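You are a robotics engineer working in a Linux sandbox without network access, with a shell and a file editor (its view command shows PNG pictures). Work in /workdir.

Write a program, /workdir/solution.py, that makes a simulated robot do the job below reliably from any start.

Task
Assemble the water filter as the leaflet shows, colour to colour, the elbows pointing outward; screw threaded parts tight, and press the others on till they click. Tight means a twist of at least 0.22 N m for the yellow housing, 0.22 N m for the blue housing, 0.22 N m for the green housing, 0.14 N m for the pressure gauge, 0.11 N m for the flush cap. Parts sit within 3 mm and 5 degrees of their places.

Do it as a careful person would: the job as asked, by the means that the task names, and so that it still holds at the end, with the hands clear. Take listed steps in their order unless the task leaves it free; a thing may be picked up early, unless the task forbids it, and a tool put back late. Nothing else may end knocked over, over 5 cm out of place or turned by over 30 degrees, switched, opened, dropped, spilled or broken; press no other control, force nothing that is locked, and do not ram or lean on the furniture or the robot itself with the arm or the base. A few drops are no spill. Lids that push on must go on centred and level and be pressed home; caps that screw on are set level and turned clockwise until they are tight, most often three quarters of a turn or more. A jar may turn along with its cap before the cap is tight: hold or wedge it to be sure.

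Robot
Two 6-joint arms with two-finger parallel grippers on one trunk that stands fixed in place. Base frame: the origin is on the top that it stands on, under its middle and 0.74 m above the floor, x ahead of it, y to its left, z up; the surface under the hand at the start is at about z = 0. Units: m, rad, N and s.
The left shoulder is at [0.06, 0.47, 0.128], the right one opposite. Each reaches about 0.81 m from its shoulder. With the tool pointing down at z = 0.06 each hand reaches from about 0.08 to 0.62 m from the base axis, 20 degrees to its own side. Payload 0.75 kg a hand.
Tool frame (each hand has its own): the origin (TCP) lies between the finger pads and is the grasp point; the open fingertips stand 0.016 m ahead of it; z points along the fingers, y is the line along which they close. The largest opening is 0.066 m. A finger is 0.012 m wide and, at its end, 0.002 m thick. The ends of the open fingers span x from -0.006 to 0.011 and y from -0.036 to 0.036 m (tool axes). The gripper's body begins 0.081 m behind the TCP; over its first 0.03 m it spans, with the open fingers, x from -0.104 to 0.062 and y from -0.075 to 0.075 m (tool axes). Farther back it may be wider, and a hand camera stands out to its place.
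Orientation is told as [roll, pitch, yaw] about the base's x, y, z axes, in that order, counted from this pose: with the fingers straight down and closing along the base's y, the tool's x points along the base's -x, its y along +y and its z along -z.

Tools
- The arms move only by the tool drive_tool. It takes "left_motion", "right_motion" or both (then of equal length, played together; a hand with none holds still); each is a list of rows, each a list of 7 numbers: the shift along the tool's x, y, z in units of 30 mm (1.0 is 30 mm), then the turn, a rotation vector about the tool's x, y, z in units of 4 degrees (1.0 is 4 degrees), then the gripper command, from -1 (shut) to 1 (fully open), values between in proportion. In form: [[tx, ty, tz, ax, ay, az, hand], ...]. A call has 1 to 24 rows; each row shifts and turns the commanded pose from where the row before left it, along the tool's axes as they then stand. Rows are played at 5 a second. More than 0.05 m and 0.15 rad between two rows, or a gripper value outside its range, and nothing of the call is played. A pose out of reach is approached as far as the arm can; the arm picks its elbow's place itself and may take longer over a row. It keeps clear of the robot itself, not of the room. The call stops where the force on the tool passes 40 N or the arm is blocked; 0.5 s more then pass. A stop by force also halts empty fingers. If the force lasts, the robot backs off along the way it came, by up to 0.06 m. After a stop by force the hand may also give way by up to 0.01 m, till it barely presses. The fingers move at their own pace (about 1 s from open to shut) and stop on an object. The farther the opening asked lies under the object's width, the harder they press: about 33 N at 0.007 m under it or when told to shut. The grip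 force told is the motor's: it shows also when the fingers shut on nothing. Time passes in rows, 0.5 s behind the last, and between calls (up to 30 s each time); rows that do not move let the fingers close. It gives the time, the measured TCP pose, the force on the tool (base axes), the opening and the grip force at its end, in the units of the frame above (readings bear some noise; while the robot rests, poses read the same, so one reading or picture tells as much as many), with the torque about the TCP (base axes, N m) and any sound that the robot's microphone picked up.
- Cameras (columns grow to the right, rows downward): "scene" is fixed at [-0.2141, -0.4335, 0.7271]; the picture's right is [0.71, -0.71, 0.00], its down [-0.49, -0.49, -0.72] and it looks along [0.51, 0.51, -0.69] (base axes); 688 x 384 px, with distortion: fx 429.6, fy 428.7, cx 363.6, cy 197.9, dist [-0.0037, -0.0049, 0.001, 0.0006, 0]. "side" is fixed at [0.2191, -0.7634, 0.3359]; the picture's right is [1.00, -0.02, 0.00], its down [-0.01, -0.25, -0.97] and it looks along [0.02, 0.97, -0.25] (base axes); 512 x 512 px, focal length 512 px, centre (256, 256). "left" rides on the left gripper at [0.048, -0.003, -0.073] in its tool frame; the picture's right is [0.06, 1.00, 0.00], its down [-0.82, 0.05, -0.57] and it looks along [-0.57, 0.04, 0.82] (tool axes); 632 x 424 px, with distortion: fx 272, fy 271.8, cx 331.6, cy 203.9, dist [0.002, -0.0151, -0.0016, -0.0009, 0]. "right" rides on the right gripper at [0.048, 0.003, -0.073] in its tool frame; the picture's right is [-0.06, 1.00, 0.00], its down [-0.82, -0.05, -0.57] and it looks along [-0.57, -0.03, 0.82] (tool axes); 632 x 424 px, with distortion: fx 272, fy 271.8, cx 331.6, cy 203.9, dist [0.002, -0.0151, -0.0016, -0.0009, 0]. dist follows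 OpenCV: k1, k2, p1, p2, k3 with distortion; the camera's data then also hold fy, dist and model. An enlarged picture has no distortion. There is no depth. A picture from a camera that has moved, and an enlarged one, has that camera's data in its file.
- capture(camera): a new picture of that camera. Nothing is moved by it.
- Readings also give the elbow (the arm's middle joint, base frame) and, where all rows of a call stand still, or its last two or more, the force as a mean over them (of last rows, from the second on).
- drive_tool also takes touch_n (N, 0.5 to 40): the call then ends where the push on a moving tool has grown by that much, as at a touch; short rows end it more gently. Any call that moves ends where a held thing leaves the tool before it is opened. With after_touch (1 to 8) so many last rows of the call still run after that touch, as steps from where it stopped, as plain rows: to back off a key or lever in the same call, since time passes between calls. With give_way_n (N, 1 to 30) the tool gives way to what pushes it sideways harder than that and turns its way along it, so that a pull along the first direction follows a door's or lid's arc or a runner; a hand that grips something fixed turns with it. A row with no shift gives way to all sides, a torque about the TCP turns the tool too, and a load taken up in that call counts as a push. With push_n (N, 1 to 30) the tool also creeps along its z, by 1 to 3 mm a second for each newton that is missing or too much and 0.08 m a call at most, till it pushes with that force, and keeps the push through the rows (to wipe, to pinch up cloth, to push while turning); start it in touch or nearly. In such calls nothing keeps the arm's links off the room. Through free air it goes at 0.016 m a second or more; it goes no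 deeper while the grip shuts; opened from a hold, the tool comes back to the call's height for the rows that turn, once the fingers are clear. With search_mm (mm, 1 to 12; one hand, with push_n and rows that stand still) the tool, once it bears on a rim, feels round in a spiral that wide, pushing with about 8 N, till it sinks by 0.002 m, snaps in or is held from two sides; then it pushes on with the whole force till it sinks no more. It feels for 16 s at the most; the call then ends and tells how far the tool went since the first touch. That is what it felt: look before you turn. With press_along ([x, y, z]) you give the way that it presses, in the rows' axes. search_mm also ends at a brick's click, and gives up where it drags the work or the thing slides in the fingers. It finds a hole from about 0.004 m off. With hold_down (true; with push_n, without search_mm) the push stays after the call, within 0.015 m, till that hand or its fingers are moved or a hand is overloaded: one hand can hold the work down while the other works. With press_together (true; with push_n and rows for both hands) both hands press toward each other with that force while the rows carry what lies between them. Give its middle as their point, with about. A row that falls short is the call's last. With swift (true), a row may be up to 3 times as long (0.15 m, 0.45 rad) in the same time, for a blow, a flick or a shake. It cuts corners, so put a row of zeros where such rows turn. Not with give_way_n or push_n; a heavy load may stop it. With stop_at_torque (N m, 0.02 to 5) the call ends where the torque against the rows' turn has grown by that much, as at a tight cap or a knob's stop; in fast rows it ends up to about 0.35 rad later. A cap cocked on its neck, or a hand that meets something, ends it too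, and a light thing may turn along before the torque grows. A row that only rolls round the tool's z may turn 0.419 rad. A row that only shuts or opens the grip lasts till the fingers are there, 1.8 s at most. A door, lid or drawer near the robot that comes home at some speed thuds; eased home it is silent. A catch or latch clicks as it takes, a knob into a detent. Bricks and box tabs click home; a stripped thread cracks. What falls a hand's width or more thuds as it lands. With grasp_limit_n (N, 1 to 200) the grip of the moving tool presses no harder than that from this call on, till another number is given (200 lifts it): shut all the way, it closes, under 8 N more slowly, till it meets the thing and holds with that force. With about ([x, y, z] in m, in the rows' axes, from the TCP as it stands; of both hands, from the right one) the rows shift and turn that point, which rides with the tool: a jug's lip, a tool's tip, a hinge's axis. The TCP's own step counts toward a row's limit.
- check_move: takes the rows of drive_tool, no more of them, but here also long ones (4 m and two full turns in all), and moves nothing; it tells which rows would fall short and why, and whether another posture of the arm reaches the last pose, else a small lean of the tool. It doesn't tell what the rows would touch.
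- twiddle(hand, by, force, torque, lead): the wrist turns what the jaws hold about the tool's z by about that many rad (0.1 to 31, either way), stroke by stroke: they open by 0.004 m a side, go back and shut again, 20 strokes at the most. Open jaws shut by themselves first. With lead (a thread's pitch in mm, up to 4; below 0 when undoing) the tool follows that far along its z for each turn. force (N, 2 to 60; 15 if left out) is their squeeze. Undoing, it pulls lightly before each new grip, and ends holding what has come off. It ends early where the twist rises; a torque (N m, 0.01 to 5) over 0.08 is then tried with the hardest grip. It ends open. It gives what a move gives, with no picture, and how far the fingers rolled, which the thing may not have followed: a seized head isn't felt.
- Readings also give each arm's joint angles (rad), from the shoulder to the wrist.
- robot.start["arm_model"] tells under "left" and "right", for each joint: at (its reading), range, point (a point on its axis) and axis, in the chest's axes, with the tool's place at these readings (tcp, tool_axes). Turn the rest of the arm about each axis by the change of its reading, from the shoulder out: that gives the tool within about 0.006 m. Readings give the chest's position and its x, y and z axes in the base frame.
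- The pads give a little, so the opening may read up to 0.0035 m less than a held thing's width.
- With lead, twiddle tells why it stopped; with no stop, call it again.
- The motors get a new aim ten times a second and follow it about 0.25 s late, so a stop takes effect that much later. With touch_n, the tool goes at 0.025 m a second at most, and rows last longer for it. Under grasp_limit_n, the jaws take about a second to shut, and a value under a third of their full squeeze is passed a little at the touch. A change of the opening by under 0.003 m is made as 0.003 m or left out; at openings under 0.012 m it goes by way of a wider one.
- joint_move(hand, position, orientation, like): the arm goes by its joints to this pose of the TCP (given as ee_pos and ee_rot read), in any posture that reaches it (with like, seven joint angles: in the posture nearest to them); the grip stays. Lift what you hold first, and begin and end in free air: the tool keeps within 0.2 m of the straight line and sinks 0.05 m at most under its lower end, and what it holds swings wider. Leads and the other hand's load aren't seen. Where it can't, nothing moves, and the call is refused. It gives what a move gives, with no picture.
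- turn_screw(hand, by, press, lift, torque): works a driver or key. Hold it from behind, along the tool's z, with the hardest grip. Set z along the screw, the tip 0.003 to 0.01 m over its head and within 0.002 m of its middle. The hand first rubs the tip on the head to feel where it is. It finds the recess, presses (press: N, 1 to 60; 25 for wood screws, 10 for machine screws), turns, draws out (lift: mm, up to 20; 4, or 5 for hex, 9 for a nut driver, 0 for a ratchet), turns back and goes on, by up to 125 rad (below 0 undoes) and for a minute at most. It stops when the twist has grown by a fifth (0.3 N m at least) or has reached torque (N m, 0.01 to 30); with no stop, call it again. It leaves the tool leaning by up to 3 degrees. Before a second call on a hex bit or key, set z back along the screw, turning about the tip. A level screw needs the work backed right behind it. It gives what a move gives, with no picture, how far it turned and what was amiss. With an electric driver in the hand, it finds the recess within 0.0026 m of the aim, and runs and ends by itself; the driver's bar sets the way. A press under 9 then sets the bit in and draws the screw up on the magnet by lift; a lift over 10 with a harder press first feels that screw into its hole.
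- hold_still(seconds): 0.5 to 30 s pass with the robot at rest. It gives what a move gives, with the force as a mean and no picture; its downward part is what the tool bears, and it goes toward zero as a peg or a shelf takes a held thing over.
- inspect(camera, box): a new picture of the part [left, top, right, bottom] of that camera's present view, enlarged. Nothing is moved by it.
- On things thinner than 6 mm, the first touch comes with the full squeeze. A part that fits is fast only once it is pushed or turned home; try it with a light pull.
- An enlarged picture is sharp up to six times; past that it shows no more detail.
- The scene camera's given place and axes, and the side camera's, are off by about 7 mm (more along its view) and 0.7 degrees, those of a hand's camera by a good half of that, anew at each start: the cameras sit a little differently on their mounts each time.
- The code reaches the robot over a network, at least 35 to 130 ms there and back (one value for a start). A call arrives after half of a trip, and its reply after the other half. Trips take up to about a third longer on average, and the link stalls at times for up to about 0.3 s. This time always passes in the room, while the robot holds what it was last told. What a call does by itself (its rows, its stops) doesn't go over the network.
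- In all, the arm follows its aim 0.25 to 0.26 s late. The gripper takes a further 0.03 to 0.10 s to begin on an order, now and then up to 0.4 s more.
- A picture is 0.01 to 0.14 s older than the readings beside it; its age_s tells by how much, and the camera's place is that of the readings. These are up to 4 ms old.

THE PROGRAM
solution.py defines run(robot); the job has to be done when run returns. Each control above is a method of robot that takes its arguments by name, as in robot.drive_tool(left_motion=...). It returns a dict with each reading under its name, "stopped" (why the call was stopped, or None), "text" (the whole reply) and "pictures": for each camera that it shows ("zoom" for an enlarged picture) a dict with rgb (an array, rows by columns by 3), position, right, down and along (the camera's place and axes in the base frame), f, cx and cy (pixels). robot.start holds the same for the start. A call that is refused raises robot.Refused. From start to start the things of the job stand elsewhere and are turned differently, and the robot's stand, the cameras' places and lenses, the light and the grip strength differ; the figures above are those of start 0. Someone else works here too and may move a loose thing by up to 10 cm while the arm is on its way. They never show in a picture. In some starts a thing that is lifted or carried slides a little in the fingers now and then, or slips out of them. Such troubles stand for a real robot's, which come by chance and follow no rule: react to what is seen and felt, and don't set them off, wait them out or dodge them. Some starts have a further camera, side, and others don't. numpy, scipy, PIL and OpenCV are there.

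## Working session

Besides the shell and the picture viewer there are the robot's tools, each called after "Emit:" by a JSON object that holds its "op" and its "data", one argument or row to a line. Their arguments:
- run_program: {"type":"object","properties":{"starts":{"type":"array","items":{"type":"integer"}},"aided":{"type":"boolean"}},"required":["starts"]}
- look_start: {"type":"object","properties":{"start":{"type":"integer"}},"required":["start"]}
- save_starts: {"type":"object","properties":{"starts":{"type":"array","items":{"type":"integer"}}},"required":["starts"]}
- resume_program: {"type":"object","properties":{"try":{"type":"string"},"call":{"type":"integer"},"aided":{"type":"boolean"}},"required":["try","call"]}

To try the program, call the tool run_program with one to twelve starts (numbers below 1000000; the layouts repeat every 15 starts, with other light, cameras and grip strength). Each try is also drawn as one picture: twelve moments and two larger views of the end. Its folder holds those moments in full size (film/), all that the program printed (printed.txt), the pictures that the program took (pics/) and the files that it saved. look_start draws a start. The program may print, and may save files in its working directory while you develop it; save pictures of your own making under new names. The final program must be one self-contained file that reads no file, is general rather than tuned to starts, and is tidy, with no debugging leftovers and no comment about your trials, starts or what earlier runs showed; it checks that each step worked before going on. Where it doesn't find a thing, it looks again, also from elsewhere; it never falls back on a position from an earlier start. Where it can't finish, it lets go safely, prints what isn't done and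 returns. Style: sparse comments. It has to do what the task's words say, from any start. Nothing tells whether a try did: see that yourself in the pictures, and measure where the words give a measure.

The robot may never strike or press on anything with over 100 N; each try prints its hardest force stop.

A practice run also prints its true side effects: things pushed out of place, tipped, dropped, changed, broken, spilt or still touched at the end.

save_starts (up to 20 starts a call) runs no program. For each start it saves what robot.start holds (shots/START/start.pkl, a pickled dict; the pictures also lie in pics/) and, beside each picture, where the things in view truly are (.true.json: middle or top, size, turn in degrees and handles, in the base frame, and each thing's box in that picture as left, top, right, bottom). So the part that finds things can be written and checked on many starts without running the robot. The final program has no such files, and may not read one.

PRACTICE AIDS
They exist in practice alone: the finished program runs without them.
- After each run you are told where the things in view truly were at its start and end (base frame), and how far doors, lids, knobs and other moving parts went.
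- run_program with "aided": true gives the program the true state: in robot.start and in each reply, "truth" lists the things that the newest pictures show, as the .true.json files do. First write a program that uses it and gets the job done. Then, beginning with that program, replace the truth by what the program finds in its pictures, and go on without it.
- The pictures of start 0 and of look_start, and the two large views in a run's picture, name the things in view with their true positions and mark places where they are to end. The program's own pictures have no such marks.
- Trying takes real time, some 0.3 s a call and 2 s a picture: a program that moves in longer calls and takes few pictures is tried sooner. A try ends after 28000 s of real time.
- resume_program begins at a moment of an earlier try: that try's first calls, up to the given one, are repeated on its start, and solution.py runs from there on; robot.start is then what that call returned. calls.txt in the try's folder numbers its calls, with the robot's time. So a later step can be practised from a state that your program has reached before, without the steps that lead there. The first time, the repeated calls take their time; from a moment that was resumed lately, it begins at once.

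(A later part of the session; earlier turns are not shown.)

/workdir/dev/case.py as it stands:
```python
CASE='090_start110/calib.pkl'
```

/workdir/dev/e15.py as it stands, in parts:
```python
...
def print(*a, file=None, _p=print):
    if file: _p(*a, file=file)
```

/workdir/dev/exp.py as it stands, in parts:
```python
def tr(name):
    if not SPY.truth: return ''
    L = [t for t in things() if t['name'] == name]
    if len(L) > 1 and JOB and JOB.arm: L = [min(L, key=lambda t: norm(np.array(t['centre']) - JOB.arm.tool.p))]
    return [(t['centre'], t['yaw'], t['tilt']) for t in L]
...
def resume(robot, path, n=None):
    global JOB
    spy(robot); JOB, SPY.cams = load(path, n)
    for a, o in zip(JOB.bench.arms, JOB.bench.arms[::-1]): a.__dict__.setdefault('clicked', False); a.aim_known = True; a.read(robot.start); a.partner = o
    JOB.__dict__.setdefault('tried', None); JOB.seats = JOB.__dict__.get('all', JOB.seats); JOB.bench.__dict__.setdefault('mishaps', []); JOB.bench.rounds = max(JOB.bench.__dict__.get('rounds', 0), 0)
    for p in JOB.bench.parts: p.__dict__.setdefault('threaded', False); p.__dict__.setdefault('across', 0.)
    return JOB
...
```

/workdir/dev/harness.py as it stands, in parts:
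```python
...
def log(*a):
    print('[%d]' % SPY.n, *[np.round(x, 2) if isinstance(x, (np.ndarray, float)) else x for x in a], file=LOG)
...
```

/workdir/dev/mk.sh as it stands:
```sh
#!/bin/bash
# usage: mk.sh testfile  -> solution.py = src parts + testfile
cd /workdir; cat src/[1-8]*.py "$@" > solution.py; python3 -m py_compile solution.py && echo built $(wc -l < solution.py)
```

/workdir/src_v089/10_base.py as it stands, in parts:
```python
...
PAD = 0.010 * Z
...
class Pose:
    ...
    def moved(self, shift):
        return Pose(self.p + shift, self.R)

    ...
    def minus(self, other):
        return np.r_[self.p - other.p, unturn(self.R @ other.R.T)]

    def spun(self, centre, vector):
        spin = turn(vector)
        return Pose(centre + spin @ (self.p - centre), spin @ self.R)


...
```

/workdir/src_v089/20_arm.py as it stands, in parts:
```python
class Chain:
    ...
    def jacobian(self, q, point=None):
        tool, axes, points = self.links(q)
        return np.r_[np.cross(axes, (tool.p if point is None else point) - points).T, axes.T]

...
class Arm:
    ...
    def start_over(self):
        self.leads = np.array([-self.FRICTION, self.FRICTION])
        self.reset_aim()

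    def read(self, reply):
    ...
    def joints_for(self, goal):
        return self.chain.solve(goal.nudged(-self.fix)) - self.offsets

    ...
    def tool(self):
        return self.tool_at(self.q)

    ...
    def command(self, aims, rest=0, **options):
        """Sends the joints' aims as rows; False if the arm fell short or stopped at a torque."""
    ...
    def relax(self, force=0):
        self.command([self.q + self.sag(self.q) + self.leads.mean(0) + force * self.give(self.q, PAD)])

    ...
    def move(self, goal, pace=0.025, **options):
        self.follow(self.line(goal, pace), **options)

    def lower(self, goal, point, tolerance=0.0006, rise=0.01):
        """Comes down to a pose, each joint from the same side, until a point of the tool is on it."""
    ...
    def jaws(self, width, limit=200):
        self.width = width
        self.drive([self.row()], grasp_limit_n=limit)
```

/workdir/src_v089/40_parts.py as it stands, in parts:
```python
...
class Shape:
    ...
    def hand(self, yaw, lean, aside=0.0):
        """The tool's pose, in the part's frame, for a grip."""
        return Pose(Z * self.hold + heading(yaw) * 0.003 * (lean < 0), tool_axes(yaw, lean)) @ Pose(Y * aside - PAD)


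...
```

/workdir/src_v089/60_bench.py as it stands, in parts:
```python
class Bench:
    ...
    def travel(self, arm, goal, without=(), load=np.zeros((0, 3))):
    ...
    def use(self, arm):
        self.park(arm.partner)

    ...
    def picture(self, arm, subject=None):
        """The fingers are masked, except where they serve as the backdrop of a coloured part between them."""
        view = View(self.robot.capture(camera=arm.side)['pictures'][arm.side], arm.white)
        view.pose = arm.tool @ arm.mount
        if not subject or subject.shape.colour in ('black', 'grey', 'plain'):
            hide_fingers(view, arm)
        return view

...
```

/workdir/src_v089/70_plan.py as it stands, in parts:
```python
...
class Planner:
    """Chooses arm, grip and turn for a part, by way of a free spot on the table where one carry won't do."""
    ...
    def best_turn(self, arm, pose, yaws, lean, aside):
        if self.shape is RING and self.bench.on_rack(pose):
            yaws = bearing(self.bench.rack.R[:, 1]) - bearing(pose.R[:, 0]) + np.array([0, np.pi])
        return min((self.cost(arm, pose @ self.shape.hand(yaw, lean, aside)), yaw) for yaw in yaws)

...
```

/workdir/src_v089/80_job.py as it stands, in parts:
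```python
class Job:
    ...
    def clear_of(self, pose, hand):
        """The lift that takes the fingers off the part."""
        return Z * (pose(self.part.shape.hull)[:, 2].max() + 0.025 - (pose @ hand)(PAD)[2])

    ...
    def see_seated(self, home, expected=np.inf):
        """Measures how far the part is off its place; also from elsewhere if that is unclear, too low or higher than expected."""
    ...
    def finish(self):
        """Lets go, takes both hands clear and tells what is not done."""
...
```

Emit:
{"op": "resume_program", "data": {
  "try": "089_start110",
  "call": 1005,
  "aided": true
}}

```text
start 110: the program ran to its end; ended at 1727 s after 77 calls; force stops 0; side effects: none; picture: runs/091_start110/film.png
truly, at the start (base frame, m): seal ring middle [0.415, 0.117, 0.029], turned -88.0 degrees; seal ring middle [0.417, 0.029, 0.029], turned -88.0 degrees; seal ring middle [0.42, -0.059, 0.029], turned -88.0 degrees; yellow cartridge middle [0.425, 0.337, 0.05], turned -86.0 degrees; yellow housing middle [0.499, -0.182, 0.063], turned -95.0 degrees; vent cap middle [0.139, -0.113, 0.009], turned -117.0 degrees; blue cartridge middle [0.31, 0.397, 0.05], turned -74.0 degrees; blue housing middle [0.41, -0.219, 0.063], turned -107.0 degrees; vent cap middle [0.324, -0.239, 0.009], turned -59.0 degrees; green cartridge middle [0.421, 0.244, 0.05], turned -66.0 degrees; green housing middle [0.313, -0.175, 0.063], turned -112.0 degrees; vent cap middle [0.181, -0.253, 0.009], turned -55.0 degrees; orange elbow middle [0.316, 0.299, 0.019], turned -176.0 degrees; teal elbow middle [0.199, 0.328, 0.019], turned 18.0 degrees; tap grip middle [0.344, 0.241, 0.015], turned 7.0 degrees; pressure gauge middle [0.158, 0.221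, 0.016], turned -63.0 degrees
truly, at the end (base frame, m): seal ring middle [0.311, 0.132, 0.038], turned -156.0 degrees; seal ring middle [0.312, 0.042, 0.038], turned -154.0 degrees; seal ring middle [0.312, -0.051, 0.038], turned -23.0 degrees; yellow cartridge middle [0.311, 0.133, 0.087], turned -130.0 degrees; yellow housing middle [0.311, 0.133, 0.103], turned 136.0 degrees; vent cap middle [0.311, 0.133, 0.165], turned -86.0 degrees; blue cartridge middle [0.311, 0.041, 0.086], turned -117.0 degrees; blue housing middle [0.311, 0.041, 0.103], turned 113.0 degrees; vent cap middle [0.311, 0.041, 0.165], turned -44.0 degrees; green cartridge middle [0.312, -0.051, 0.086], turned -140.0 degrees; green housing middle [0.312, -0.051, 0.103], turned -31.0 degrees; vent cap middle [0.312, -0.051, 0.165], turned -55.0 degrees; orange elbow middle [0.239, 0.171, 0.055], turned -89.0 degrees; teal elbow middle [0.239, -0.089, 0.055], turned -91.0 degrees; tap grip middle [0.239, 0.103, 0.051], turned 91.0 degrees; pressure gauge middle [0.239, 0.041, 0.052], turned 54.0 degrees
yellow housing off mm [-0.3  0.6 -2.1] Nm/deg 0.05/0.0 0.14/0.0 0.20/0.1 0.17/0.2 0.28/0.3 0.34/0.7 [([0.311, 0.133, 0.103], 137.0, 0)] [([0.311, 0.133, 0.103], 136.0, 0)]
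blue housing off mm [-0.1  0.6 -2.1] Nm/deg 0.02/-0.0 0.07/-0.0 0.12/-0.0 0.23/0.1 0.33/0.3 [([0.311, 0.041, 0.103], 113.0, 0)] [([0.311, 0.041, 0.103], 113.0, 0)]
green housing off mm [-0.8  0.8  0.6] Nm/deg 0.04/-0.0 0.12/-0.0 0.20/0.1 0.26/0.2 0.29/0.3 0.37/0.5 [([0.312, -0.051, 0.103], -30.0, 0)] [([0.312, -0.051, 0.103], -31.0, 0)]
flush cap off mm [-0.2  0.9 -1.4] Nm/deg -0.05/0.1 0.13/0.1 0.16/0.1 0.22/0.1 [] []
pressure gauge off mm [-0.3  1.   0.2] Nm/deg 0.11/0.1 0.21/0.1 0.32/0.1 [([0.239, 0.041, 0.052], 54.0, 0)] [([0.239, 0.041, 0.052], 54.0, 0)]
The filter is assembled.
```

```bash
cd /workdir; echo "CASE='090_start109/calib.pkl'" > dev/case.py; dev/mk.sh dev/harness.py dev/exp.py dev/case.py dev/e17.py
```

```text
built 2089
```

Emit:
{"op": "resume_program", "data": {
  "try": "089_start109",
  "call": 969,
  "aided": true
}}

```text
start 109: the program ran to its end; ended at 1644 s after 88 calls; force stops 0; side effects: none; picture: runs/092_start109/film.png
truly, at the start (base frame, m): seal ring middle [0.445, 0.124, 0.029], turned -93.0 degrees; seal ring middle [0.44, 0.036, 0.029], turned -93.0 degrees; seal ring middle [0.436, -0.052, 0.029], turned -93.0 degrees; yellow cartridge middle [0.516, 0.308, 0.05], turned -56.0 degrees; yellow housing middle [0.413, -0.29, 0.063], turned -59.0 degrees; vent cap middle [0.178, -0.155, 0.009], turned -88.0 degrees; blue cartridge middle [0.382, 0.419, 0.05], turned -112.0 degrees; blue housing middle [0.435, -0.158, 0.063], turned -64.0 degrees; vent cap middle [0.207, -0.216, 0.009], turned -75.0 degrees; green cartridge middle [0.403, 0.246, 0.05], turned -118.0 degrees; green housing middle [0.311, -0.192, 0.063], turned -85.0 degrees; vent cap middle [0.149, -0.273, 0.009], turned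 -57.0 degrees; orange elbow middle [0.337, 0.238, 0.019], turned 174.0 degrees; teal elbow middle [0.273, 0.341, 0.019], turned -7.0 degrees; tap grip middle [0.209, 0.29, 0.015], turned 27.0 degrees; pressure gauge middle [0.144, 0.337, 0.016], turned -117.0 degrees
truly, at the end (base frame, m): seal ring middle [0.313, 0.132, 0.038], turned -144.0 degrees; seal ring middle [0.312, 0.04, 0.038], turned -156.0 degrees; seal ring middle [0.311, -0.052, 0.038], turned -35.0 degrees; yellow cartridge middle [0.312, 0.132, 0.086], turned -87.0 degrees; yellow housing middle [0.312, 0.132, 0.103], turned 157.0 degrees; vent cap middle [0.312, 0.132, 0.165], turned -73.0 degrees; blue cartridge middle [0.312, 0.04, 0.086], turned -173.0 degrees; blue housing middle [0.312, 0.04, 0.103], turned 139.0 degrees; vent cap middle [0.312, 0.04, 0.165], turned -76.0 degrees; green cartridge middle [0.312, -0.052, 0.086], turned -176.0 degrees; green housing middle [0.312, -0.052, 0.103], turned 77.0 degrees; vent cap middle [0.312, -0.052, 0.165], turned -58.0 degrees; orange elbow middle [0.24, 0.17, 0.055], turned -90.0 degrees; teal elbow middle [0.239, -0.09, 0.055], turned -91.0 degrees; tap grip middle [0.24, 0.102, 0.051], turned 89.0 degrees; pressure gauge middle [0.24, 0.04, 0.052], turned -169.0 degrees
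yellow housing off mm [-0.   0.2 -0.2] Nm/deg 0.04/-0.0 0.10/-0.0 0.23/0.1 0.30/0.3 0.30/0.5 0.37/0.7 [([0.312, 0.132, 0.103], 158.0, 0)] [([0.312, 0.132, 0.103], 157.0, 0)]
blue housing off mm [-0.4  0.  -2.4] Nm/deg 0.01/-0.0 0.11/-0.0 0.16/0.1 0.27/0.2 0.29/0.5 0.31/0.6 0.34/1.0 [([0.312, 0.04, 0.103], 140.0, 0)] [([0.312, 0.04, 0.103], 139.0, 0)]
green housing off mm [-0.2  0.2 -1.1] Nm/deg 0.08/-0.0 0.12/0.1 0.24/0.1 0.30/0.3 0.28/0.5 0.31/0.8 0.40/0.9 [([0.312, -0.052, 0.103], 78.0, 0)] [([0.312, -0.052, 0.103], 77.0, 0)]
flush cap off mm [-0.3  0.8 -1.4] Nm/deg 0.01/0.1 0.19/0.5 0.17/0.9 0.16/1.4 0.09/1.7 0.14/1.9 0.16/2.2 0.26/2.7 [] []
pressure gauge off mm [-1.3  1.2  0.7] Nm/deg 0.13/-0.0 0.19/0.1 0.24/0.2 0.31/0.3 [([0.24, 0.04, 0.052], -169.0, 0)] [([0.24, 0.04, 0.052], -169.0, 0)]
The filter is assembled.
```

```bash
cd /workdir; echo "CASE='090_start105/calib.pkl'" > dev/case.py; dev/mk.sh dev/harness.py dev/exp.py dev/case.py dev/e17.py
```

```text
built 2089
```

Emit:
{"op": "resume_program", "data": {
  "try": "089_start105",
  "call": 1060,
  "aided": true
}}

```text
start 105: the program ran to its end; ended at 1677 s after 93 calls; force stops 0; side effects: none; picture: runs/093_start105/film.png
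truly, at the start (base frame, m): seal ring middle [0.322, 0.096, 0.029], turned -92.0 degrees; seal ring middle [0.318, 0.008, 0.029], turned -92.0 degrees; seal ring middle [0.315, -0.08, 0.029], turned -92.0 degrees; yellow cartridge middle [0.307, 0.317, 0.05], turned -81.0 degrees; yellow housing middle [0.441, -0.24, 0.063], turned -72.0 degrees; vent cap middle [0.102, -0.147, 0.009], turned -88.0 degrees; blue cartridge middle [0.285, 0.393, 0.05], turned -59.0 degrees; blue housing middle [0.333, -0.197, 0.063], turned -58.0 degrees; vent cap middle [0.169, -0.155, 0.009], turned -122.0 degrees; green cartridge middle [0.348, 0.255, 0.05], turned -99.0 degrees; green housing middle [0.239, -0.239, 0.063], turned -88.0 degrees; vent cap middle [0.109, -0.245, 0.009], turned -108.0 degrees; orange elbow middle [0.29, 0.249, 0.019], turned -155.0 degrees; teal elbow middle [0.128, 0.314, 0.019], turned 6.0 degrees; tap grip middle [0.189, 0.277, 0.015], turned -37.0 degrees; pressure gauge middle [0.04, 0.329, 0.016], turned -70.0 degrees
truly, at the end (base frame, m): seal ring middle [0.213, 0.132, 0.038], turned -154.0 degrees; seal ring middle [0.212, 0.039, 0.038], turned -173.0 degrees; seal ring middle [0.212, -0.052, 0.038], turned -21.0 degrees; yellow cartridge middle [0.212, 0.132, 0.087], turned -97.0 degrees; yellow housing middle [0.212, 0.132, 0.103], turned -50.0 degrees; vent cap middle [0.212, 0.04, 0.165], turned -104.0 degrees; blue cartridge middle [0.212, 0.04, 0.086], turned -120.0 degrees; blue housing middle [0.212, 0.04, 0.103], turned 114.0 degrees; vent cap middle [0.212, 0.132, 0.165], turned -137.0 degrees; green cartridge middle [0.212, -0.052, 0.086], turned -130.0 degrees; green housing middle [0.212, -0.052, 0.103], turned 73.0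 degrees; vent cap middle [0.212, -0.052, 0.165], turned -111.0 degrees; orange elbow middle [0.14, 0.17, 0.055], turned -88.0 degrees; teal elbow middle [0.14, -0.09, 0.055], turned -90.0 degrees; tap grip middle [0.14, 0.102, 0.051], turned 89.0 degrees; pressure gauge middle [0.14, 0.04, 0.052], turned -117.0 degrees
yellow housing off mm [-0.3 -0.1  0.2] Nm/deg 0.02/-0.0 0.04/0.0 0.13/0.1 0.26/0.1 0.29/0.3 0.29/0.4 0.36/0.6 [([0.212, 0.132, 0.103], -50.0, 0)] [([0.212, 0.132, 0.103], -50.0, 0)]
blue housing off mm [-0.6 -0.1 -1.1] Nm/deg 0.08/-0.0 0.16/-0.0 0.25/0.1 0.22/0.2 0.29/0.3 0.38/0.6 [([0.212, 0.04, 0.103], 115.0, 0)] [([0.212, 0.04, 0.103], 114.0, 0)]
green housing off mm [-0.6  0.4  0.2] Nm/deg 0.09/-0.0 0.14/0.1 0.15/0.2 0.23/0.3 0.31/0.4 0.26/0.6 0.33/0.8 [([0.212, -0.052, 0.103], 74.0, 0)] [([0.212, -0.052, 0.103], 73.0, 0)]
flush cap off mm [-0.1 -0.3 -0.7] Nm/deg -0.05/-0.0 0.09/0.1 0.16/0.1 0.26/0.4 [] []
pressure gauge off mm [-0.1 -0.2  0.1] Nm/deg 0.22/-0.0 0.27/-0.0 [([0.14, 0.04, 0.052], -117.0, 0)] [([0.14, 0.04, 0.052], -117.0, 0)]
The filter is assembled.
```

```bash
cd /workdir; cat > dev/e18.py <<'E'
def run(robot):
    job = resume(robot, CASE); b = job.bench; b.surveyed = True
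    for a in b.arms: a.width = a.opening; a.start_over()
    for seat, part in zip(job.seats, b.parts): part.pose, part.seat, seat.part = b.manifold @ seat.local, seat, part
    for seat in job.seats:
        if seat.name not in ('flush cap', 'blue housing', 'pressure gauge'): continue
        part = job.part = seat.part; home = part.pose; pl = Planner(b, part)
        (c, yaw), arm, lean = min(((pl.best_turn(a, home, pl.YAWS, l, 0), a, l) for a in b.arms for l in (0, .15, .3)), key=lambda s: s[0][0] + (s[2] / part.shape.ease) ** 2)
        job.arm = arm; b.use(arm); hand = part.shape.hand(yaw, lean); arm.width = part.opening
        b.travel(arm, (home @ hand).moved(job.clear_of(home, hand) + Z * .01)); off = job.see_seated(home); before = tr(part.name)
        arm.lower(home @ hand, PAD, 0.001); arm.jaws(0); arm.relax()
        start, lead, angle = arm.tool, arm.aim - arm.q, 0
        def state(): return '%.2f/%.1f' % (arm.twist, -np.degrees(arm.tool.minus(start)[5]))
        print(part.name, arm.side, lean, before, arm.opening)
        for goal in (seat.twist + 0.1, 0.15 + 1.5 * seat.twist, 0.15 + 1.5 * seat.twist, -1):
            out = []
            for _ in range(22):
                angle += 0.008 * np.sign(goal)
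                arm.command([arm.joints_for(start.spun(home.p, -Z * angle)) + lead], rest=3); out.append(state())
                if arm.twist > goal > 0: break
            out.append('| hold')
            for _ in range(4): arm.read(SPY.hold_still(seconds=5)); out.append(state())
            b.picture(arm); out.append('lag %.0f op %.1f %s' % (1000 * (angle + arm.tool.minus(start)[5]), arm.opening * 1000, [t[1] for t in tr(part.name)]))
            angle = -arm.tool.minus(start)[5]; arm.command([arm.joints_for(start.spun(home.p, -Z * angle)) + lead], rest=3); out.append('| relax ' + state())
            arm.read(SPY.hold_still(seconds=10)); out.append(state())
            print('  ', ' '.join(out))
        arm.relax(); arm.jaws(part.opening); arm.move(arm.tool.moved(job.clear_of(home, hand) + Z * .01), 0.012); part.pose = home
    job.part = None; job.finish()
E
echo "CASE='090_start109/calib.pkl'" > dev/case.py; dev/mk.sh dev/harness.py dev/exp.py dev/case.py dev/e18.py
```

```text
built 2098
```

Emit:
{"op": "resume_program", "data": {
  "try": "089_start109",
  "call": 969,
  "aided": true
}}

```text
start 109: the program ran to its end; ended at 2193 s after 262 calls; force stops 0; side effects: none; picture: runs/094_start109/film.png
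truly, at the start (base frame, m): seal ring middle [0.445, 0.124, 0.029], turned -93.0 degrees; seal ring middle [0.44, 0.036, 0.029], turned -93.0 degrees; seal ring middle [0.436, -0.052, 0.029], turned -93.0 degrees; yellow cartridge middle [0.516, 0.308, 0.05], turned -56.0 degrees; yellow housing middle [0.413, -0.29, 0.063], turned -59.0 degrees; vent cap middle [0.178, -0.155, 0.009], turned -88.0 degrees; blue cartridge middle [0.382, 0.419, 0.05], turned -112.0 degrees; blue housing middle [0.435, -0.158, 0.063], turned -64.0 degrees; vent cap middle [0.207, -0.216, 0.009], turned -75.0 degrees; green cartridge middle [0.403, 0.246, 0.05], turned -118.0 degrees; green housing middle [0.311, -0.192, 0.063], turned -85.0 degrees; vent cap middle [0.149, -0.273, 0.009], turned -57.0 degrees; orange elbow middle [0.337, 0.238, 0.019], turned 174.0 degrees; teal elbow middle [0.273, 0.341, 0.019], turned -7.0 degrees; tap grip middle [0.209, 0.29, 0.015], turned 27.0 degrees; pressure gauge middle [0.144, 0.337, 0.016], turned -117.0 degrees
truly, at the end (base frame, m): seal ring middle [0.313, 0.132, 0.038], turned -143.0 degrees; seal ring middle [0.311, -0.052, 0.038], turned -34.0 degrees; yellow cartridge middle [0.312, 0.132, 0.086], turned -87.0 degrees; yellow housing middle [0.312, 0.132, 0.103], turned 158.0 degrees; vent cap middle [0.312, 0.132, 0.165], turned -72.0 degrees; blue cartridge middle [0.312, 0.04, 0.086], turned -173.0 degrees; blue housing middle [0.312, 0.04, 0.103], turned 144.0 degrees; vent cap middle [0.312, 0.04, 0.165], turned -71.0 degrees; green cartridge middle [0.311, -0.052, 0.086], turned -176.0 degrees; green housing middle [0.311, -0.052, 0.103], turned 78.0 degrees; vent cap middle [0.311, -0.052, 0.165], turned -57.0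 degrees; orange elbow middle [0.24, 0.17, 0.055], turned -90.0 degrees; teal elbow middle [0.239, -0.09, 0.055], turned -91.0 degrees; tap grip middle [0.24, 0.102, 0.051], turned 89.0 degrees; pressure gauge middle [0.24, 0.04, 0.052], turned -165.0 degrees; flush cap middle [0.24, -0.022, 0.047], turned -14.0 degrees
.9 0.21/2.1 0.26/2.1 0.35/2.2 0.38/2.5 0.42/2.6 0.51/2.9 | hold 0.39/3.6 0.31/4.0 0.27/4.2 0.22/4.4 lag 29 op 52.6 [136.0] | relax 0.02/4.4 -0.03/4.4
   0.07/4.4 0.09/4.4 0.14/4.4 0.22/4.4 0.28/4.5 0.35/4.6 0.42/4.7 0.46/4.8 0.51/5.0 | hold 0.42/5.5 0.38/5.8 0.31/6.1 0.31/6.2 lag 40 op 52.6 [134.0] | relax -0.02/6.2 -0.04/6.2
   -0.07/6.2 -0.15/6.1 -0.20/6.1 -0.21/6.0 -0.31/5.9 -0.40/5.8 -0.41/5.6 -0.47/5.4 -0.58/5.2 -0.57/5.0 -0.54/4.7 -0.59/4.4 -0.62/4.1 -0.48/2.6 -0.42/2.0 -0.35/1.1 -0.26/0.4 -0.21/-0.9 -0.15/-1.5 -0.15/-1.9 -0.12/-2.7 -0.09/-3.4 | hold -0.08/-3.5 -0.03/-3.7 -0.08/-3.7 -0.08/-3.7 lag -3 op 52.6 [144.0] | relax 0.01/-3.7 0.01/-3.7
flush cap right 0.3 [] 0.0242
   0.09/0.2 0.21/0.2 0.17/0.2 0.03/1.0 0.18/1.8 0.18/2.0 0.12/2.3 0.16/2.6 0.28/2.8 | hold 0.21/3.1 0.21/3.1 0.25/3.1 0.21/3.1 lag 19 op 24.4 [-18.0] | relax 0.08/3.1 0.04/3.2
   0.05/3.3 0.02/3.3 0.17/3.4 0.29/3.9 0.21/4.3 0.26/4.7 0.25/5.1 0.22/5.1 0.32/5.1 | hold 0.33/5.2 0.26/5.1 0.30/5.2 0.29/5.2 lag 34 op 24.6 [-18.0] | relax 0.00/5.1 -0.02/5.2
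   0.09/5.2 0.21/5.2 0.27/5.1 0.30/5.6 0.32/5.6 | hold 0.36/5.7 0.31/5.7 0.38/5.8 0.32/5.8 lag 29 op 24.6 [-18.0] | relax -0.05/5.7 -0.02/5.7
   0.04/5.7 -0.13/5.6 -0.24/5.6 -0.29/5.4 -0.26/5.2 -0.31/4.5 -0.27/4.1 -0.29/3.2 -0.30/2.7 -0.20/2.4 -0.24/1.6 -0.29/1.3 -0.29/1.0 -0.25/0.1 -0.18/-0.2 -0.19/-0.8 -0.16/-0.8 -0.24/-1.3 -0.21/-2.0 -0.23/-2.4 -0.24/-2.7 -0.21/-3.4 | hold -0.14/-4.1 -0.03/-4.1 -0.06/-4.1 -0.03/-4.1 lag -3 op 24.2 [-14.0] | relax -0.01/-4.1 -0.08/-4.1
pressure gauge right 0.3 [([0.24, 0.04, 0.052], -169.0, 0)] 0.0386
   0.09/0.1 0.08/0.1 0.24/0.1 0.28/0.4 | hold 0.27/0.5 0.22/0.6 0.21/0.6 0.19/0.7 lag 19 op 38.6 [-170.0] | relax 0.01/0.6 -0.05/0.6
   0.09/0.7 0.28/0.7 0.27/1.0 0.26/1.0 0.28/1.6 0.32/2.4 0.26/2.5 0.34/2.8 0.32/3.1 0.33/3.3 0.30/4.4 0.28/4.4 0.31/5.0 0.34/5.6 0.29/6.6 0.27/6.8 0.27/6.9 0.30/7.4 0.30/7.9 0.37/8.1 | hold 0.29/8.4 0.24/8.5 0.25/8.8 0.22/9.0 lag 16 op 38.4 [-174.0] | relax 0.03/9.0 0.01/8.8
   0.00/9.0 0.20/9.1 0.34/9.2 0.25/9.3 0.35/9.4 0.37/9.7 | hold 0.37/10.0 0.33/10.3 0.26/10.5 0.25/10.6 lag 19 op 38.4 [-174.0] | relax 0.04/10.6 0.02/10.6
   -0.26/10.5 -0.23/10.5 -0.33/10.4 -0.31/9.9 -0.33/9.4 -0.31/9.2 -0.32/8.9 -0.32/8.2 -0.33/7.9 -0.29/7.3 -0.30/7.1 -0.32/6.2 -0.33/5.9 -0.32/5.6 -0.33/4.8 -0.27/4.5 -0.27/4.1 -0.35/3.8 -0.31/3.2 -0.27/2.7 -0.31/2.4 -0.29/1.5 | hold -0.22/1.5 -0.21/1.5 -0.22/1.5 -0.23/1.5 lag -16 op 38.4 [-165.0] | relax -0.07/1.5 -0.09/1.5
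The filter is assembled.
```

```bash
cd /workdir; head -3 runs/094_start109/printed.txt | cut -c1-400; python3 - <<'E'
import glob,re,pickle
for run in ('087_start85','087_start91','087_start95','087_start97','087_start94'):
    L=open(f'runs/{run}/log.txt').read().splitlines()
    for c in ('yellow housing','blue housing','green housing','pressure gauge'):
        i=max(k for k,l in enumerate(L) if 'END '+c in l)
        j=max(k for k in range(i) if 'turned' in L[k])
        T=[re.findall(r'[-\d.]+',l.split('tighten')[1]) for l in L[j:i] if 'tighten' in l]
        y=lambda l: re.findall(r'\], ([-\d.]+),',l)
        print(run[4:],c[:6],'turned',L[j].split()[2:4],y(L[j]),' '.join('%s/%.1f'%(t[1],((k+1)*15-float(t[2]))*.0573) for k,t in enumerate(T)),'END',y(L[i]))
E
```

```text
blue housing left 0 [([0.312, 0.04, 0.103], 140.0, 0)] 0.0526
   0.05/-0.0 0.02/-0.0 0.11/-0.0 0.20/0.1 0.26/0.3 0.27/0.4 0.33/0.7 | hold 0.25/1.3 0.20/1.7 0.18/1.8 0.19/1.9 lag 22 op 52.6 [138.0] | relax 0.01/1.9 0.00/1.9
   0.07/1.9 0.13/1.9 0.24/1.9 0.21/2.1 0.26/2.1 0.35/2.2 0.38/2.5 0.42/2.6 0.51/2.9 | hold 0.39/3.6 0.31/4.0 0.27/4.2 0.22/4.4 lag 29 op 52.6 [136.0] | relax 0.02/4.4 -0.03/4.4
start85 yellow turned ['False', '0.03'] ['145.0'] 0.16/0.0 0.31/0.0 0.42/0.1 0.46/0.2 0.64/0.4 END ['144.0']
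start85 blue h turned ['False', '-0.07'] ['108.0'] 0.07/0.1 0.11/0.6 0.11/1.7 0.11/2.0 0.18/2.5 0.28/3.3 0.26/3.8 0.33/4.2 0.43/4.6 0.5/5.1 END ['102.0']
start85 green  turned ['False', '0.1'] ['82.0'] 0.21/0.0 0.39/0.1 0.43/0.5 0.54/0.9 END ['81.0']
start85 pressu turned ['False', '-0.04'] ['-4.0'] 0.03/0.1 0.23/0.1 0.34/0.5 0.5/0.6 END ['-5.0']
start91 yellow turned ['False', '-0.03'] ['125.0'] 0.11/0.0 0.2/0.1 0.32/0.1 0.45/0.6 0.45/0.9 0.6/1.2 END ['124.0']
start91 blue h turned ['False', '-0.02'] ['127.0'] 0.13/0.0 0.27/0.0 0.32/0.1 0.48/0.2 0.57/0.6 END ['126.0']
start91 green  turned ['False', '0.07'] ['66.0'] 0.17/0.0 0.31/0.1 0.38/0.6 0.51/0.9 END ['65.0']
start91 pressu turned ['False', '0.03'] ['30.0'] 0.14/0.1 0.36/0.1 0.55/0.1 END ['30.0']
start95 yellow turned ['False', '0.02'] ['115.0'] 0.05/0.0 0.25/0.0 0.38/0.1 0.44/0.2 0.62/0.4 END ['114.0']
start95 blue h turned ['False', '0.07'] ['103.0'] 0.17/-0.0 0.34/0.1 0.43/0.2 0.54/0.5 END ['103.0']
start95 green  turned ['False', '0.08'] ['58.0'] 0.19/0.0 0.29/0.1 0.39/0.2 0.48/0.5 0.63/0.9 END ['57.0']
start95 pressu turned ['False', '0.08'] ['53.0'] 0.19/0.1 0.31/0.1 0.31/0.9 0.49/0.9 END ['53.0']
start97 yellow turned ['False', '0.08'] ['130.0'] 0.07/0.5 0.01/1.9 0.16/1.9 0.24/1.8 0.38/2.0 0.5/2.1 END ['125.0']
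start97 blue h turned ['False', '-0.11'] ['118.0'] 0.07/0.0 0.29/0.0 0.4/0.1 0.52/0.2 END ['117.0']
start97 green  turned ['False', '0.06'] ['52.0'] 0.18/0.0 0.31/0.0 0.44/0.1 0.54/0.2 END ['52.0']
start97 pressu turned ['False', '0.03'] ['-26.0'] 0.22/0.1 0.28/0.2 0.28/0.9 0.37/1.6 END ['-27.0']
start94 yellow turned ['False', '-0.01'] ['173.0'] 0.17/0.0 0.23/0.0 0.38/0.1 0.52/0.4 END ['173.0']
start94 blue h turned ['False', '-0.1'] ['147.0'] 0.05/0.0 0.2/0.0 0.29/0.1 0.42/0.3 0.47/0.7 0.59/1.1 END ['146.0']
start94 green  turned ['False', '0.08'] ['78.0'] 0.19/0.0 0.36/0.0 0.43/0.2 0.56/0.4 END ['78.0']
start94 pressu turned ['False', '0.03'] ['134.0'] 0.16/0.0 0.35/0.4 0.3/0.7 0.33/1.9 0.38/2.1 END ['132.0']
```

```bash
cd /workdir; grep -c crack runs/094_start109/log.txt; cat > dev/e19.py <<'E'
def run(robot):
    job = resume(robot, CASE); b = job.bench; b.surveyed = True
    for a in b.arms: a.width = a.opening; a.start_over()
    for seat, part in zip(job.seats, b.parts): part.pose, part.seat, seat.part = b.manifold @ seat.local, seat, part
    for seat in job.seats:
        if seat.name not in WHICH: continue
        part = job.part = seat.part; home = part.pose; pl = Planner(b, part)
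        (c, yaw), arm, lean = min(((pl.best_turn(a, home, np.arange(72) * np.pi / 36, l, 0), a, l) for a in b.arms for l in (0, .05, .1)), key=lambda s: s[0][0] + s[2] * 1000)
        job.arm = arm; b.use(arm); hand = part.shape.hand(yaw, lean); arm.width = part.opening
        b.travel(arm, (home @ hand).moved(job.clear_of(home, hand) + Z * .01)); off = job.see_seated(home); before = tr(part.name)
        arm.lower(home.moved(off[:3] * [1, 1, 0]) @ hand, PAD, 0.0006); arm.jaws(0); arm.relax()
        q0 = arm.q[5]; s = np.sign(arm.chain.jacobian(arm.q)[5, 5]) * -1
        def at(): return np.degrees((arm.q[5] - q0) * s)
        def state(): return '%.2f,%d/%.1f' % (arm.twist, 1000 * (arm.aim[5] - arm.q[5]) * s, at())
        print(part.name, arm.side, lean, round(c, 1), before, arm.opening)
        for way in (-1, 1):
            out = []
            for _ in range(24):
                arm.command([arm.aim + np.eye(6)[5] * s * way * 0.012], rest=1); out.append(state())
                if way < 0 and at() < -7 or arm.twist > 0.5: break
            b.picture(arm); print('  ', ' '.join(out), [t[1] for t in tr(part.name)], arm.opening)
        arm.relax(); arm.jaws(part.opening); arm.move(arm.tool.moved(job.clear_of(home, hand) + Z * .01), 0.012); part.pose = home
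    job.part = None; job.finish()
E
echo "CASE='090_start109/calib.pkl'; WHICH=('flush cap','pressure gauge','blue housing')" > dev/case.py; dev/mk.sh dev/harness.py dev/exp.py dev/case.py dev/e19.py
```

```text
0
built 2093
```

Emit:
{"op": "resume_program", "data": {
  "try": "089_start109",
  "call": 969,
  "aided": true
}}

```text
start 109: the program ran to its end; ended at 1734 s after 165 calls; force stops 0; side effects: none; picture: runs/095_start109/film.png
truly, at the start (base frame, m): seal ring middle [0.445, 0.124, 0.029], turned -93.0 degrees; seal ring middle [0.44, 0.036, 0.029], turned -93.0 degrees; seal ring middle [0.436, -0.052, 0.029], turned -93.0 degrees; yellow cartridge middle [0.516, 0.308, 0.05], turned -56.0 degrees; yellow housing middle [0.413, -0.29, 0.063], turned -59.0 degrees; vent cap middle [0.178, -0.155, 0.009], turned -88.0 degrees; blue cartridge middle [0.382, 0.419, 0.05], turned -112.0 degrees; blue housing middle [0.435, -0.158, 0.063], turned -64.0 degrees; vent cap middle [0.207, -0.216, 0.009], turned -75.0 degrees; green cartridge middle [0.403, 0.246, 0.05], turned -118.0 degrees; green housing middle [0.311, -0.192, 0.063], turned -85.0 degrees; vent cap middle [0.149, -0.273, 0.009], turned -57.0 degrees; orange elbow middle [0.337, 0.238, 0.019], turned 174.0 degrees; teal elbow middle [0.273, 0.341, 0.019], turned -7.0 degrees; tap grip middle [0.209, 0.29, 0.015], turned 27.0 degrees; pressure gauge middle [0.144, 0.337, 0.016], turned -117.0 degrees
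truly, at the end (base frame, m): seal ring middle [0.313, 0.132, 0.038], turned -143.0 degrees; seal ring middle [0.312, 0.04, 0.038], turned -156.0 degrees; seal ring middle [0.311, -0.051, 0.038], turned -34.0 degrees; yellow cartridge middle [0.312, 0.132, 0.086], turned -87.0 degrees; yellow housing middle [0.312, 0.132, 0.103], turned 158.0 degrees; vent cap middle [0.312, 0.132, 0.165], turned -72.0 degrees; blue cartridge middle [0.312, 0.04, 0.086], turned -173.0 degrees; blue housing middle [0.312, 0.04, 0.103], turned 138.0 degrees; vent cap middle [0.312, 0.04, 0.165], turned -77.0 degrees; green cartridge middle [0.312, -0.052, 0.086], turned -176.0 degrees; green housing middle [0.312, -0.052, 0.103], turned 78.0 degrees; vent cap middle [0.312, -0.052, 0.165], turned -57.0 degrees; orange elbow middle [0.24, 0.17, 0.055], turned -90.0 degrees; teal elbow middle [0.239, -0.09, 0.055], turned -91.0 degrees; tap grip middle [0.24, 0.102, 0.051], turned 89.0 degrees; pressure gauge middle [0.24, 0.04, 0.052], turned -174.0 degrees
blue housing left 0 0.0 [([0.312, 0.04, 0.103], 140.0, 0)] 0.0524
   -0.09,-12/-0.0 -0.21,-22/-0.1 -0.20,-24/-0.7 -0.17,-20/-1.6 -0.12,-17/-2.5 -0.09,-15/-3.2 -0.08,-9/-4.3 -0.05,-9/-5.0 -0.05,-9/-5.6 -0.06,-10/-6.3 -0.08,-12/-6.8 -0.03,-3/-8.1 [148.0] 0.0524
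   0.04,6/-7.9 0.04,10/-7.5 0.04,8/-6.7 0.06,8/-6.0 0.05,12/-5.5 0.12,10/-4.7 0.11,10/-4.1 0.13,17/-3.8 0.10,20/-3.2 0.18,15/-2.3 0.12,20/-1.9 0.21,20/-1.2 0.23,25/-0.8 0.27,33/-0.6 0.29,35/-0.0 0.40,40/0.4 0.39,43/0.9 0.40,50/1.2 0.45,55/1.6 0.51,62/1.9 [138.0] 0.0523
flush cap right 0 2.9 [([0.24, -0.022, 0.047], -18.0, 0)] 0.0243
   -0.05,-9/0.0 -0.11,-18/-0.2 -0.17,-25/-0.5 -0.21,-23/-1.3 -0.29,-28/-1.7 -0.23,-28/-2.4 -0.20,-23/-3.4 -0.29,-31/-3.6 -0.21,-19/-5.0 -0.23,-23/-5.4 -0.26,-26/-5.9 -0.28,-31/-6.3 -0.34,-30/-7.1 [] 0.0244
   -0.32,-18/-7.1 -0.10,-6/-7.1 -0.06,2/-6.9 0.06,14/-6.9 0.22,22/-6.7 0.21,24/-6.1 0.20,27/-5.6 0.24,33/-5.2 0.21,28/-4.2 0.25,31/-3.8 0.22,25/-2.7 0.22,29/-2.3 0.24,32/-1.8 0.24,30/-0.9 0.21,38/-0.7 0.31,39/-0.1 0.31,38/0.7 0.32,45/1.0 0.32,42/1.8 0.32,43/2.5 0.30,40/3.3 0.38,41/3.9 0.37,50/4.1 0.39,48/4.9 [] 0.0244
pressure gauge left 0 3.7 [([0.24, 0.04, 0.052], -169.0, 0)] 0.0384
   -0.08,-12/-0.0 -0.13,-24/0.0 -0.29,-26/-0.5 -0.28,-30/-1.0 -0.25,-29/-1.8 -0.23,-28/-2.5 -0.21,-30/-3.1 -0.26,-27/-3.9 -0.22,-26/-4.7 -0.21,-28/-5.3 -0.22,-27/-6.0 -0.21,-27/-6.7 -0.15,-26/-7.5 [-162.0] 0.0384
   -0.20,-12/-7.5 -0.01,-3/-7.4 0.05,9/-7.4 0.25,21/-7.4 0.22,28/-7.1 0.19,22/-6.1 0.22,25/-5.6 0.27,26/-5.0 0.23,26/-4.3 0.25,27/-3.7 0.25,26/-2.9 0.31,32/-2.6 0.28,32/-1.9 0.28,35/-1.4 0.30,31/-0.4 0.26,33/0.1 0.23,32/0.8 0.28,37/1.3 0.27,31/2.3 0.31,37/2.7 0.30,30/3.7 0.26,32/4.3 0.25,36/4.8 0.43,46/4.9 [-174.0] 0.0384
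The filter is assembled.
```

```bash
cd /workdir && ls && ls src dev | head -100 && wc -l src/* && grep -n "def " src/80_job.py
```

```text
__pycache__
dev
log.txt
pics
runs
shots
solution.py
src
src_v043
src_v050
src_v059
src_v066
src_v071
src_v079
src_v081
src_v084
src_v086
src_v088
src_v089
start0
dev:
base0.py
c1.py
c2.py
c3.py
c4.py
c5.py
c6.py
cal1.py
cal2.py
cal3.py
cal4.py
case.py
clean_089.py
col1.py
d1.py
d2.py
d3.py
d4.py
dead.py
dims.py
dr.sh
drops.sh
dry.py
ds.py
e1.py
e10.py
e11.py
e12.py
e13.py
e14.py
e15.py
e16.py
e17.py
e18.py
e19.py
e2.py
e3.py
e4.py
e5.py
e6.py
e7.py
e8.py
e9.py
exp.py
f1.py
f2.py
f3.py
f4.py
f5.py
final.py
final_059.txt
fixstat.py
g1.py
g10.py
g11.py
g12.py
g13.py
g14.py
g15.py
g16.py
g17.py
g2.py
g3.py
g4.py
g5.py
g6.py
g7.py
g8.py
g9.py
harness.py
j1.py
j2.py
k1.py
k2.py
kin0.py
last.sh
lf1.py
lf2.py
lib.py
log.txt
mk.sh
mont.py
off.py
p1.py
p2.py
p3.py
p4.py
p5.py
p6.py
p7.py
prof.py
r1.py
rep.sh
s1.py
s2.py
s3.py
same.py
sc1.py
sc2.py
    96 src/10_base.py
   247 src/20_arm.py
   267 src/30_vision.py
   239 src/40_parts.py
    81 src/50_space.py
    63 src/55_survey.py
   284 src/60_bench.py
   211 src/70_plan.py
   467 src/80_job.py
     8 src/90_run.py
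  1963 total
6:    def __init__(self, robot):
11:    def holding(self):
18:    def grip_depth(self):
23:    def leeway(self):
26:    def see(self, spread=0.005):
39:    def see_in_hand(self, seat=None):
65:    def see_seat(self, view, seat):
81:    def clear_of(self, pose, hand):
85:    def grip_pose(self, hand):
91:    def close_on(self, hand):
111:    def shut(self, hand, limit=200):
119:    def lift(self):
123:    def take(self, leg):
140:    def at(self, target, rise=0.0):
143:    def carry(self, target, rise):
148:    def let_go(self, pose, force=0):
155:    def set_down(self, target):
161:    def height(self, target):
164:    def enter(self, seat, target):
198:    def bear_down(self, goal, point, pushes, steer=0.0):
215:    def press_in_fingers(self, seat, aim, leg):
232:    def press_on_top(self, seat, aim, leg):
246:    def press(self, seat, aim, leg):
261:    def align(self, home, hand):
274:    def seat_ring(self, home):
294:    def turn(self, start, centre, angle, force=0, **options):
301:    def tighten(self, centre, twist):
313:    def screw(self, seat, aim, lean):
343:    def see_seated(self, home, expected=np.inf):
366:    def fetch(self, seat):
376:    def caught_on(self, part):
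382:    def fit(self, seat):
407:    def put_away(self):
419:    def free_hand(self):
436:    def work(self):
459:    def finish(self):
```

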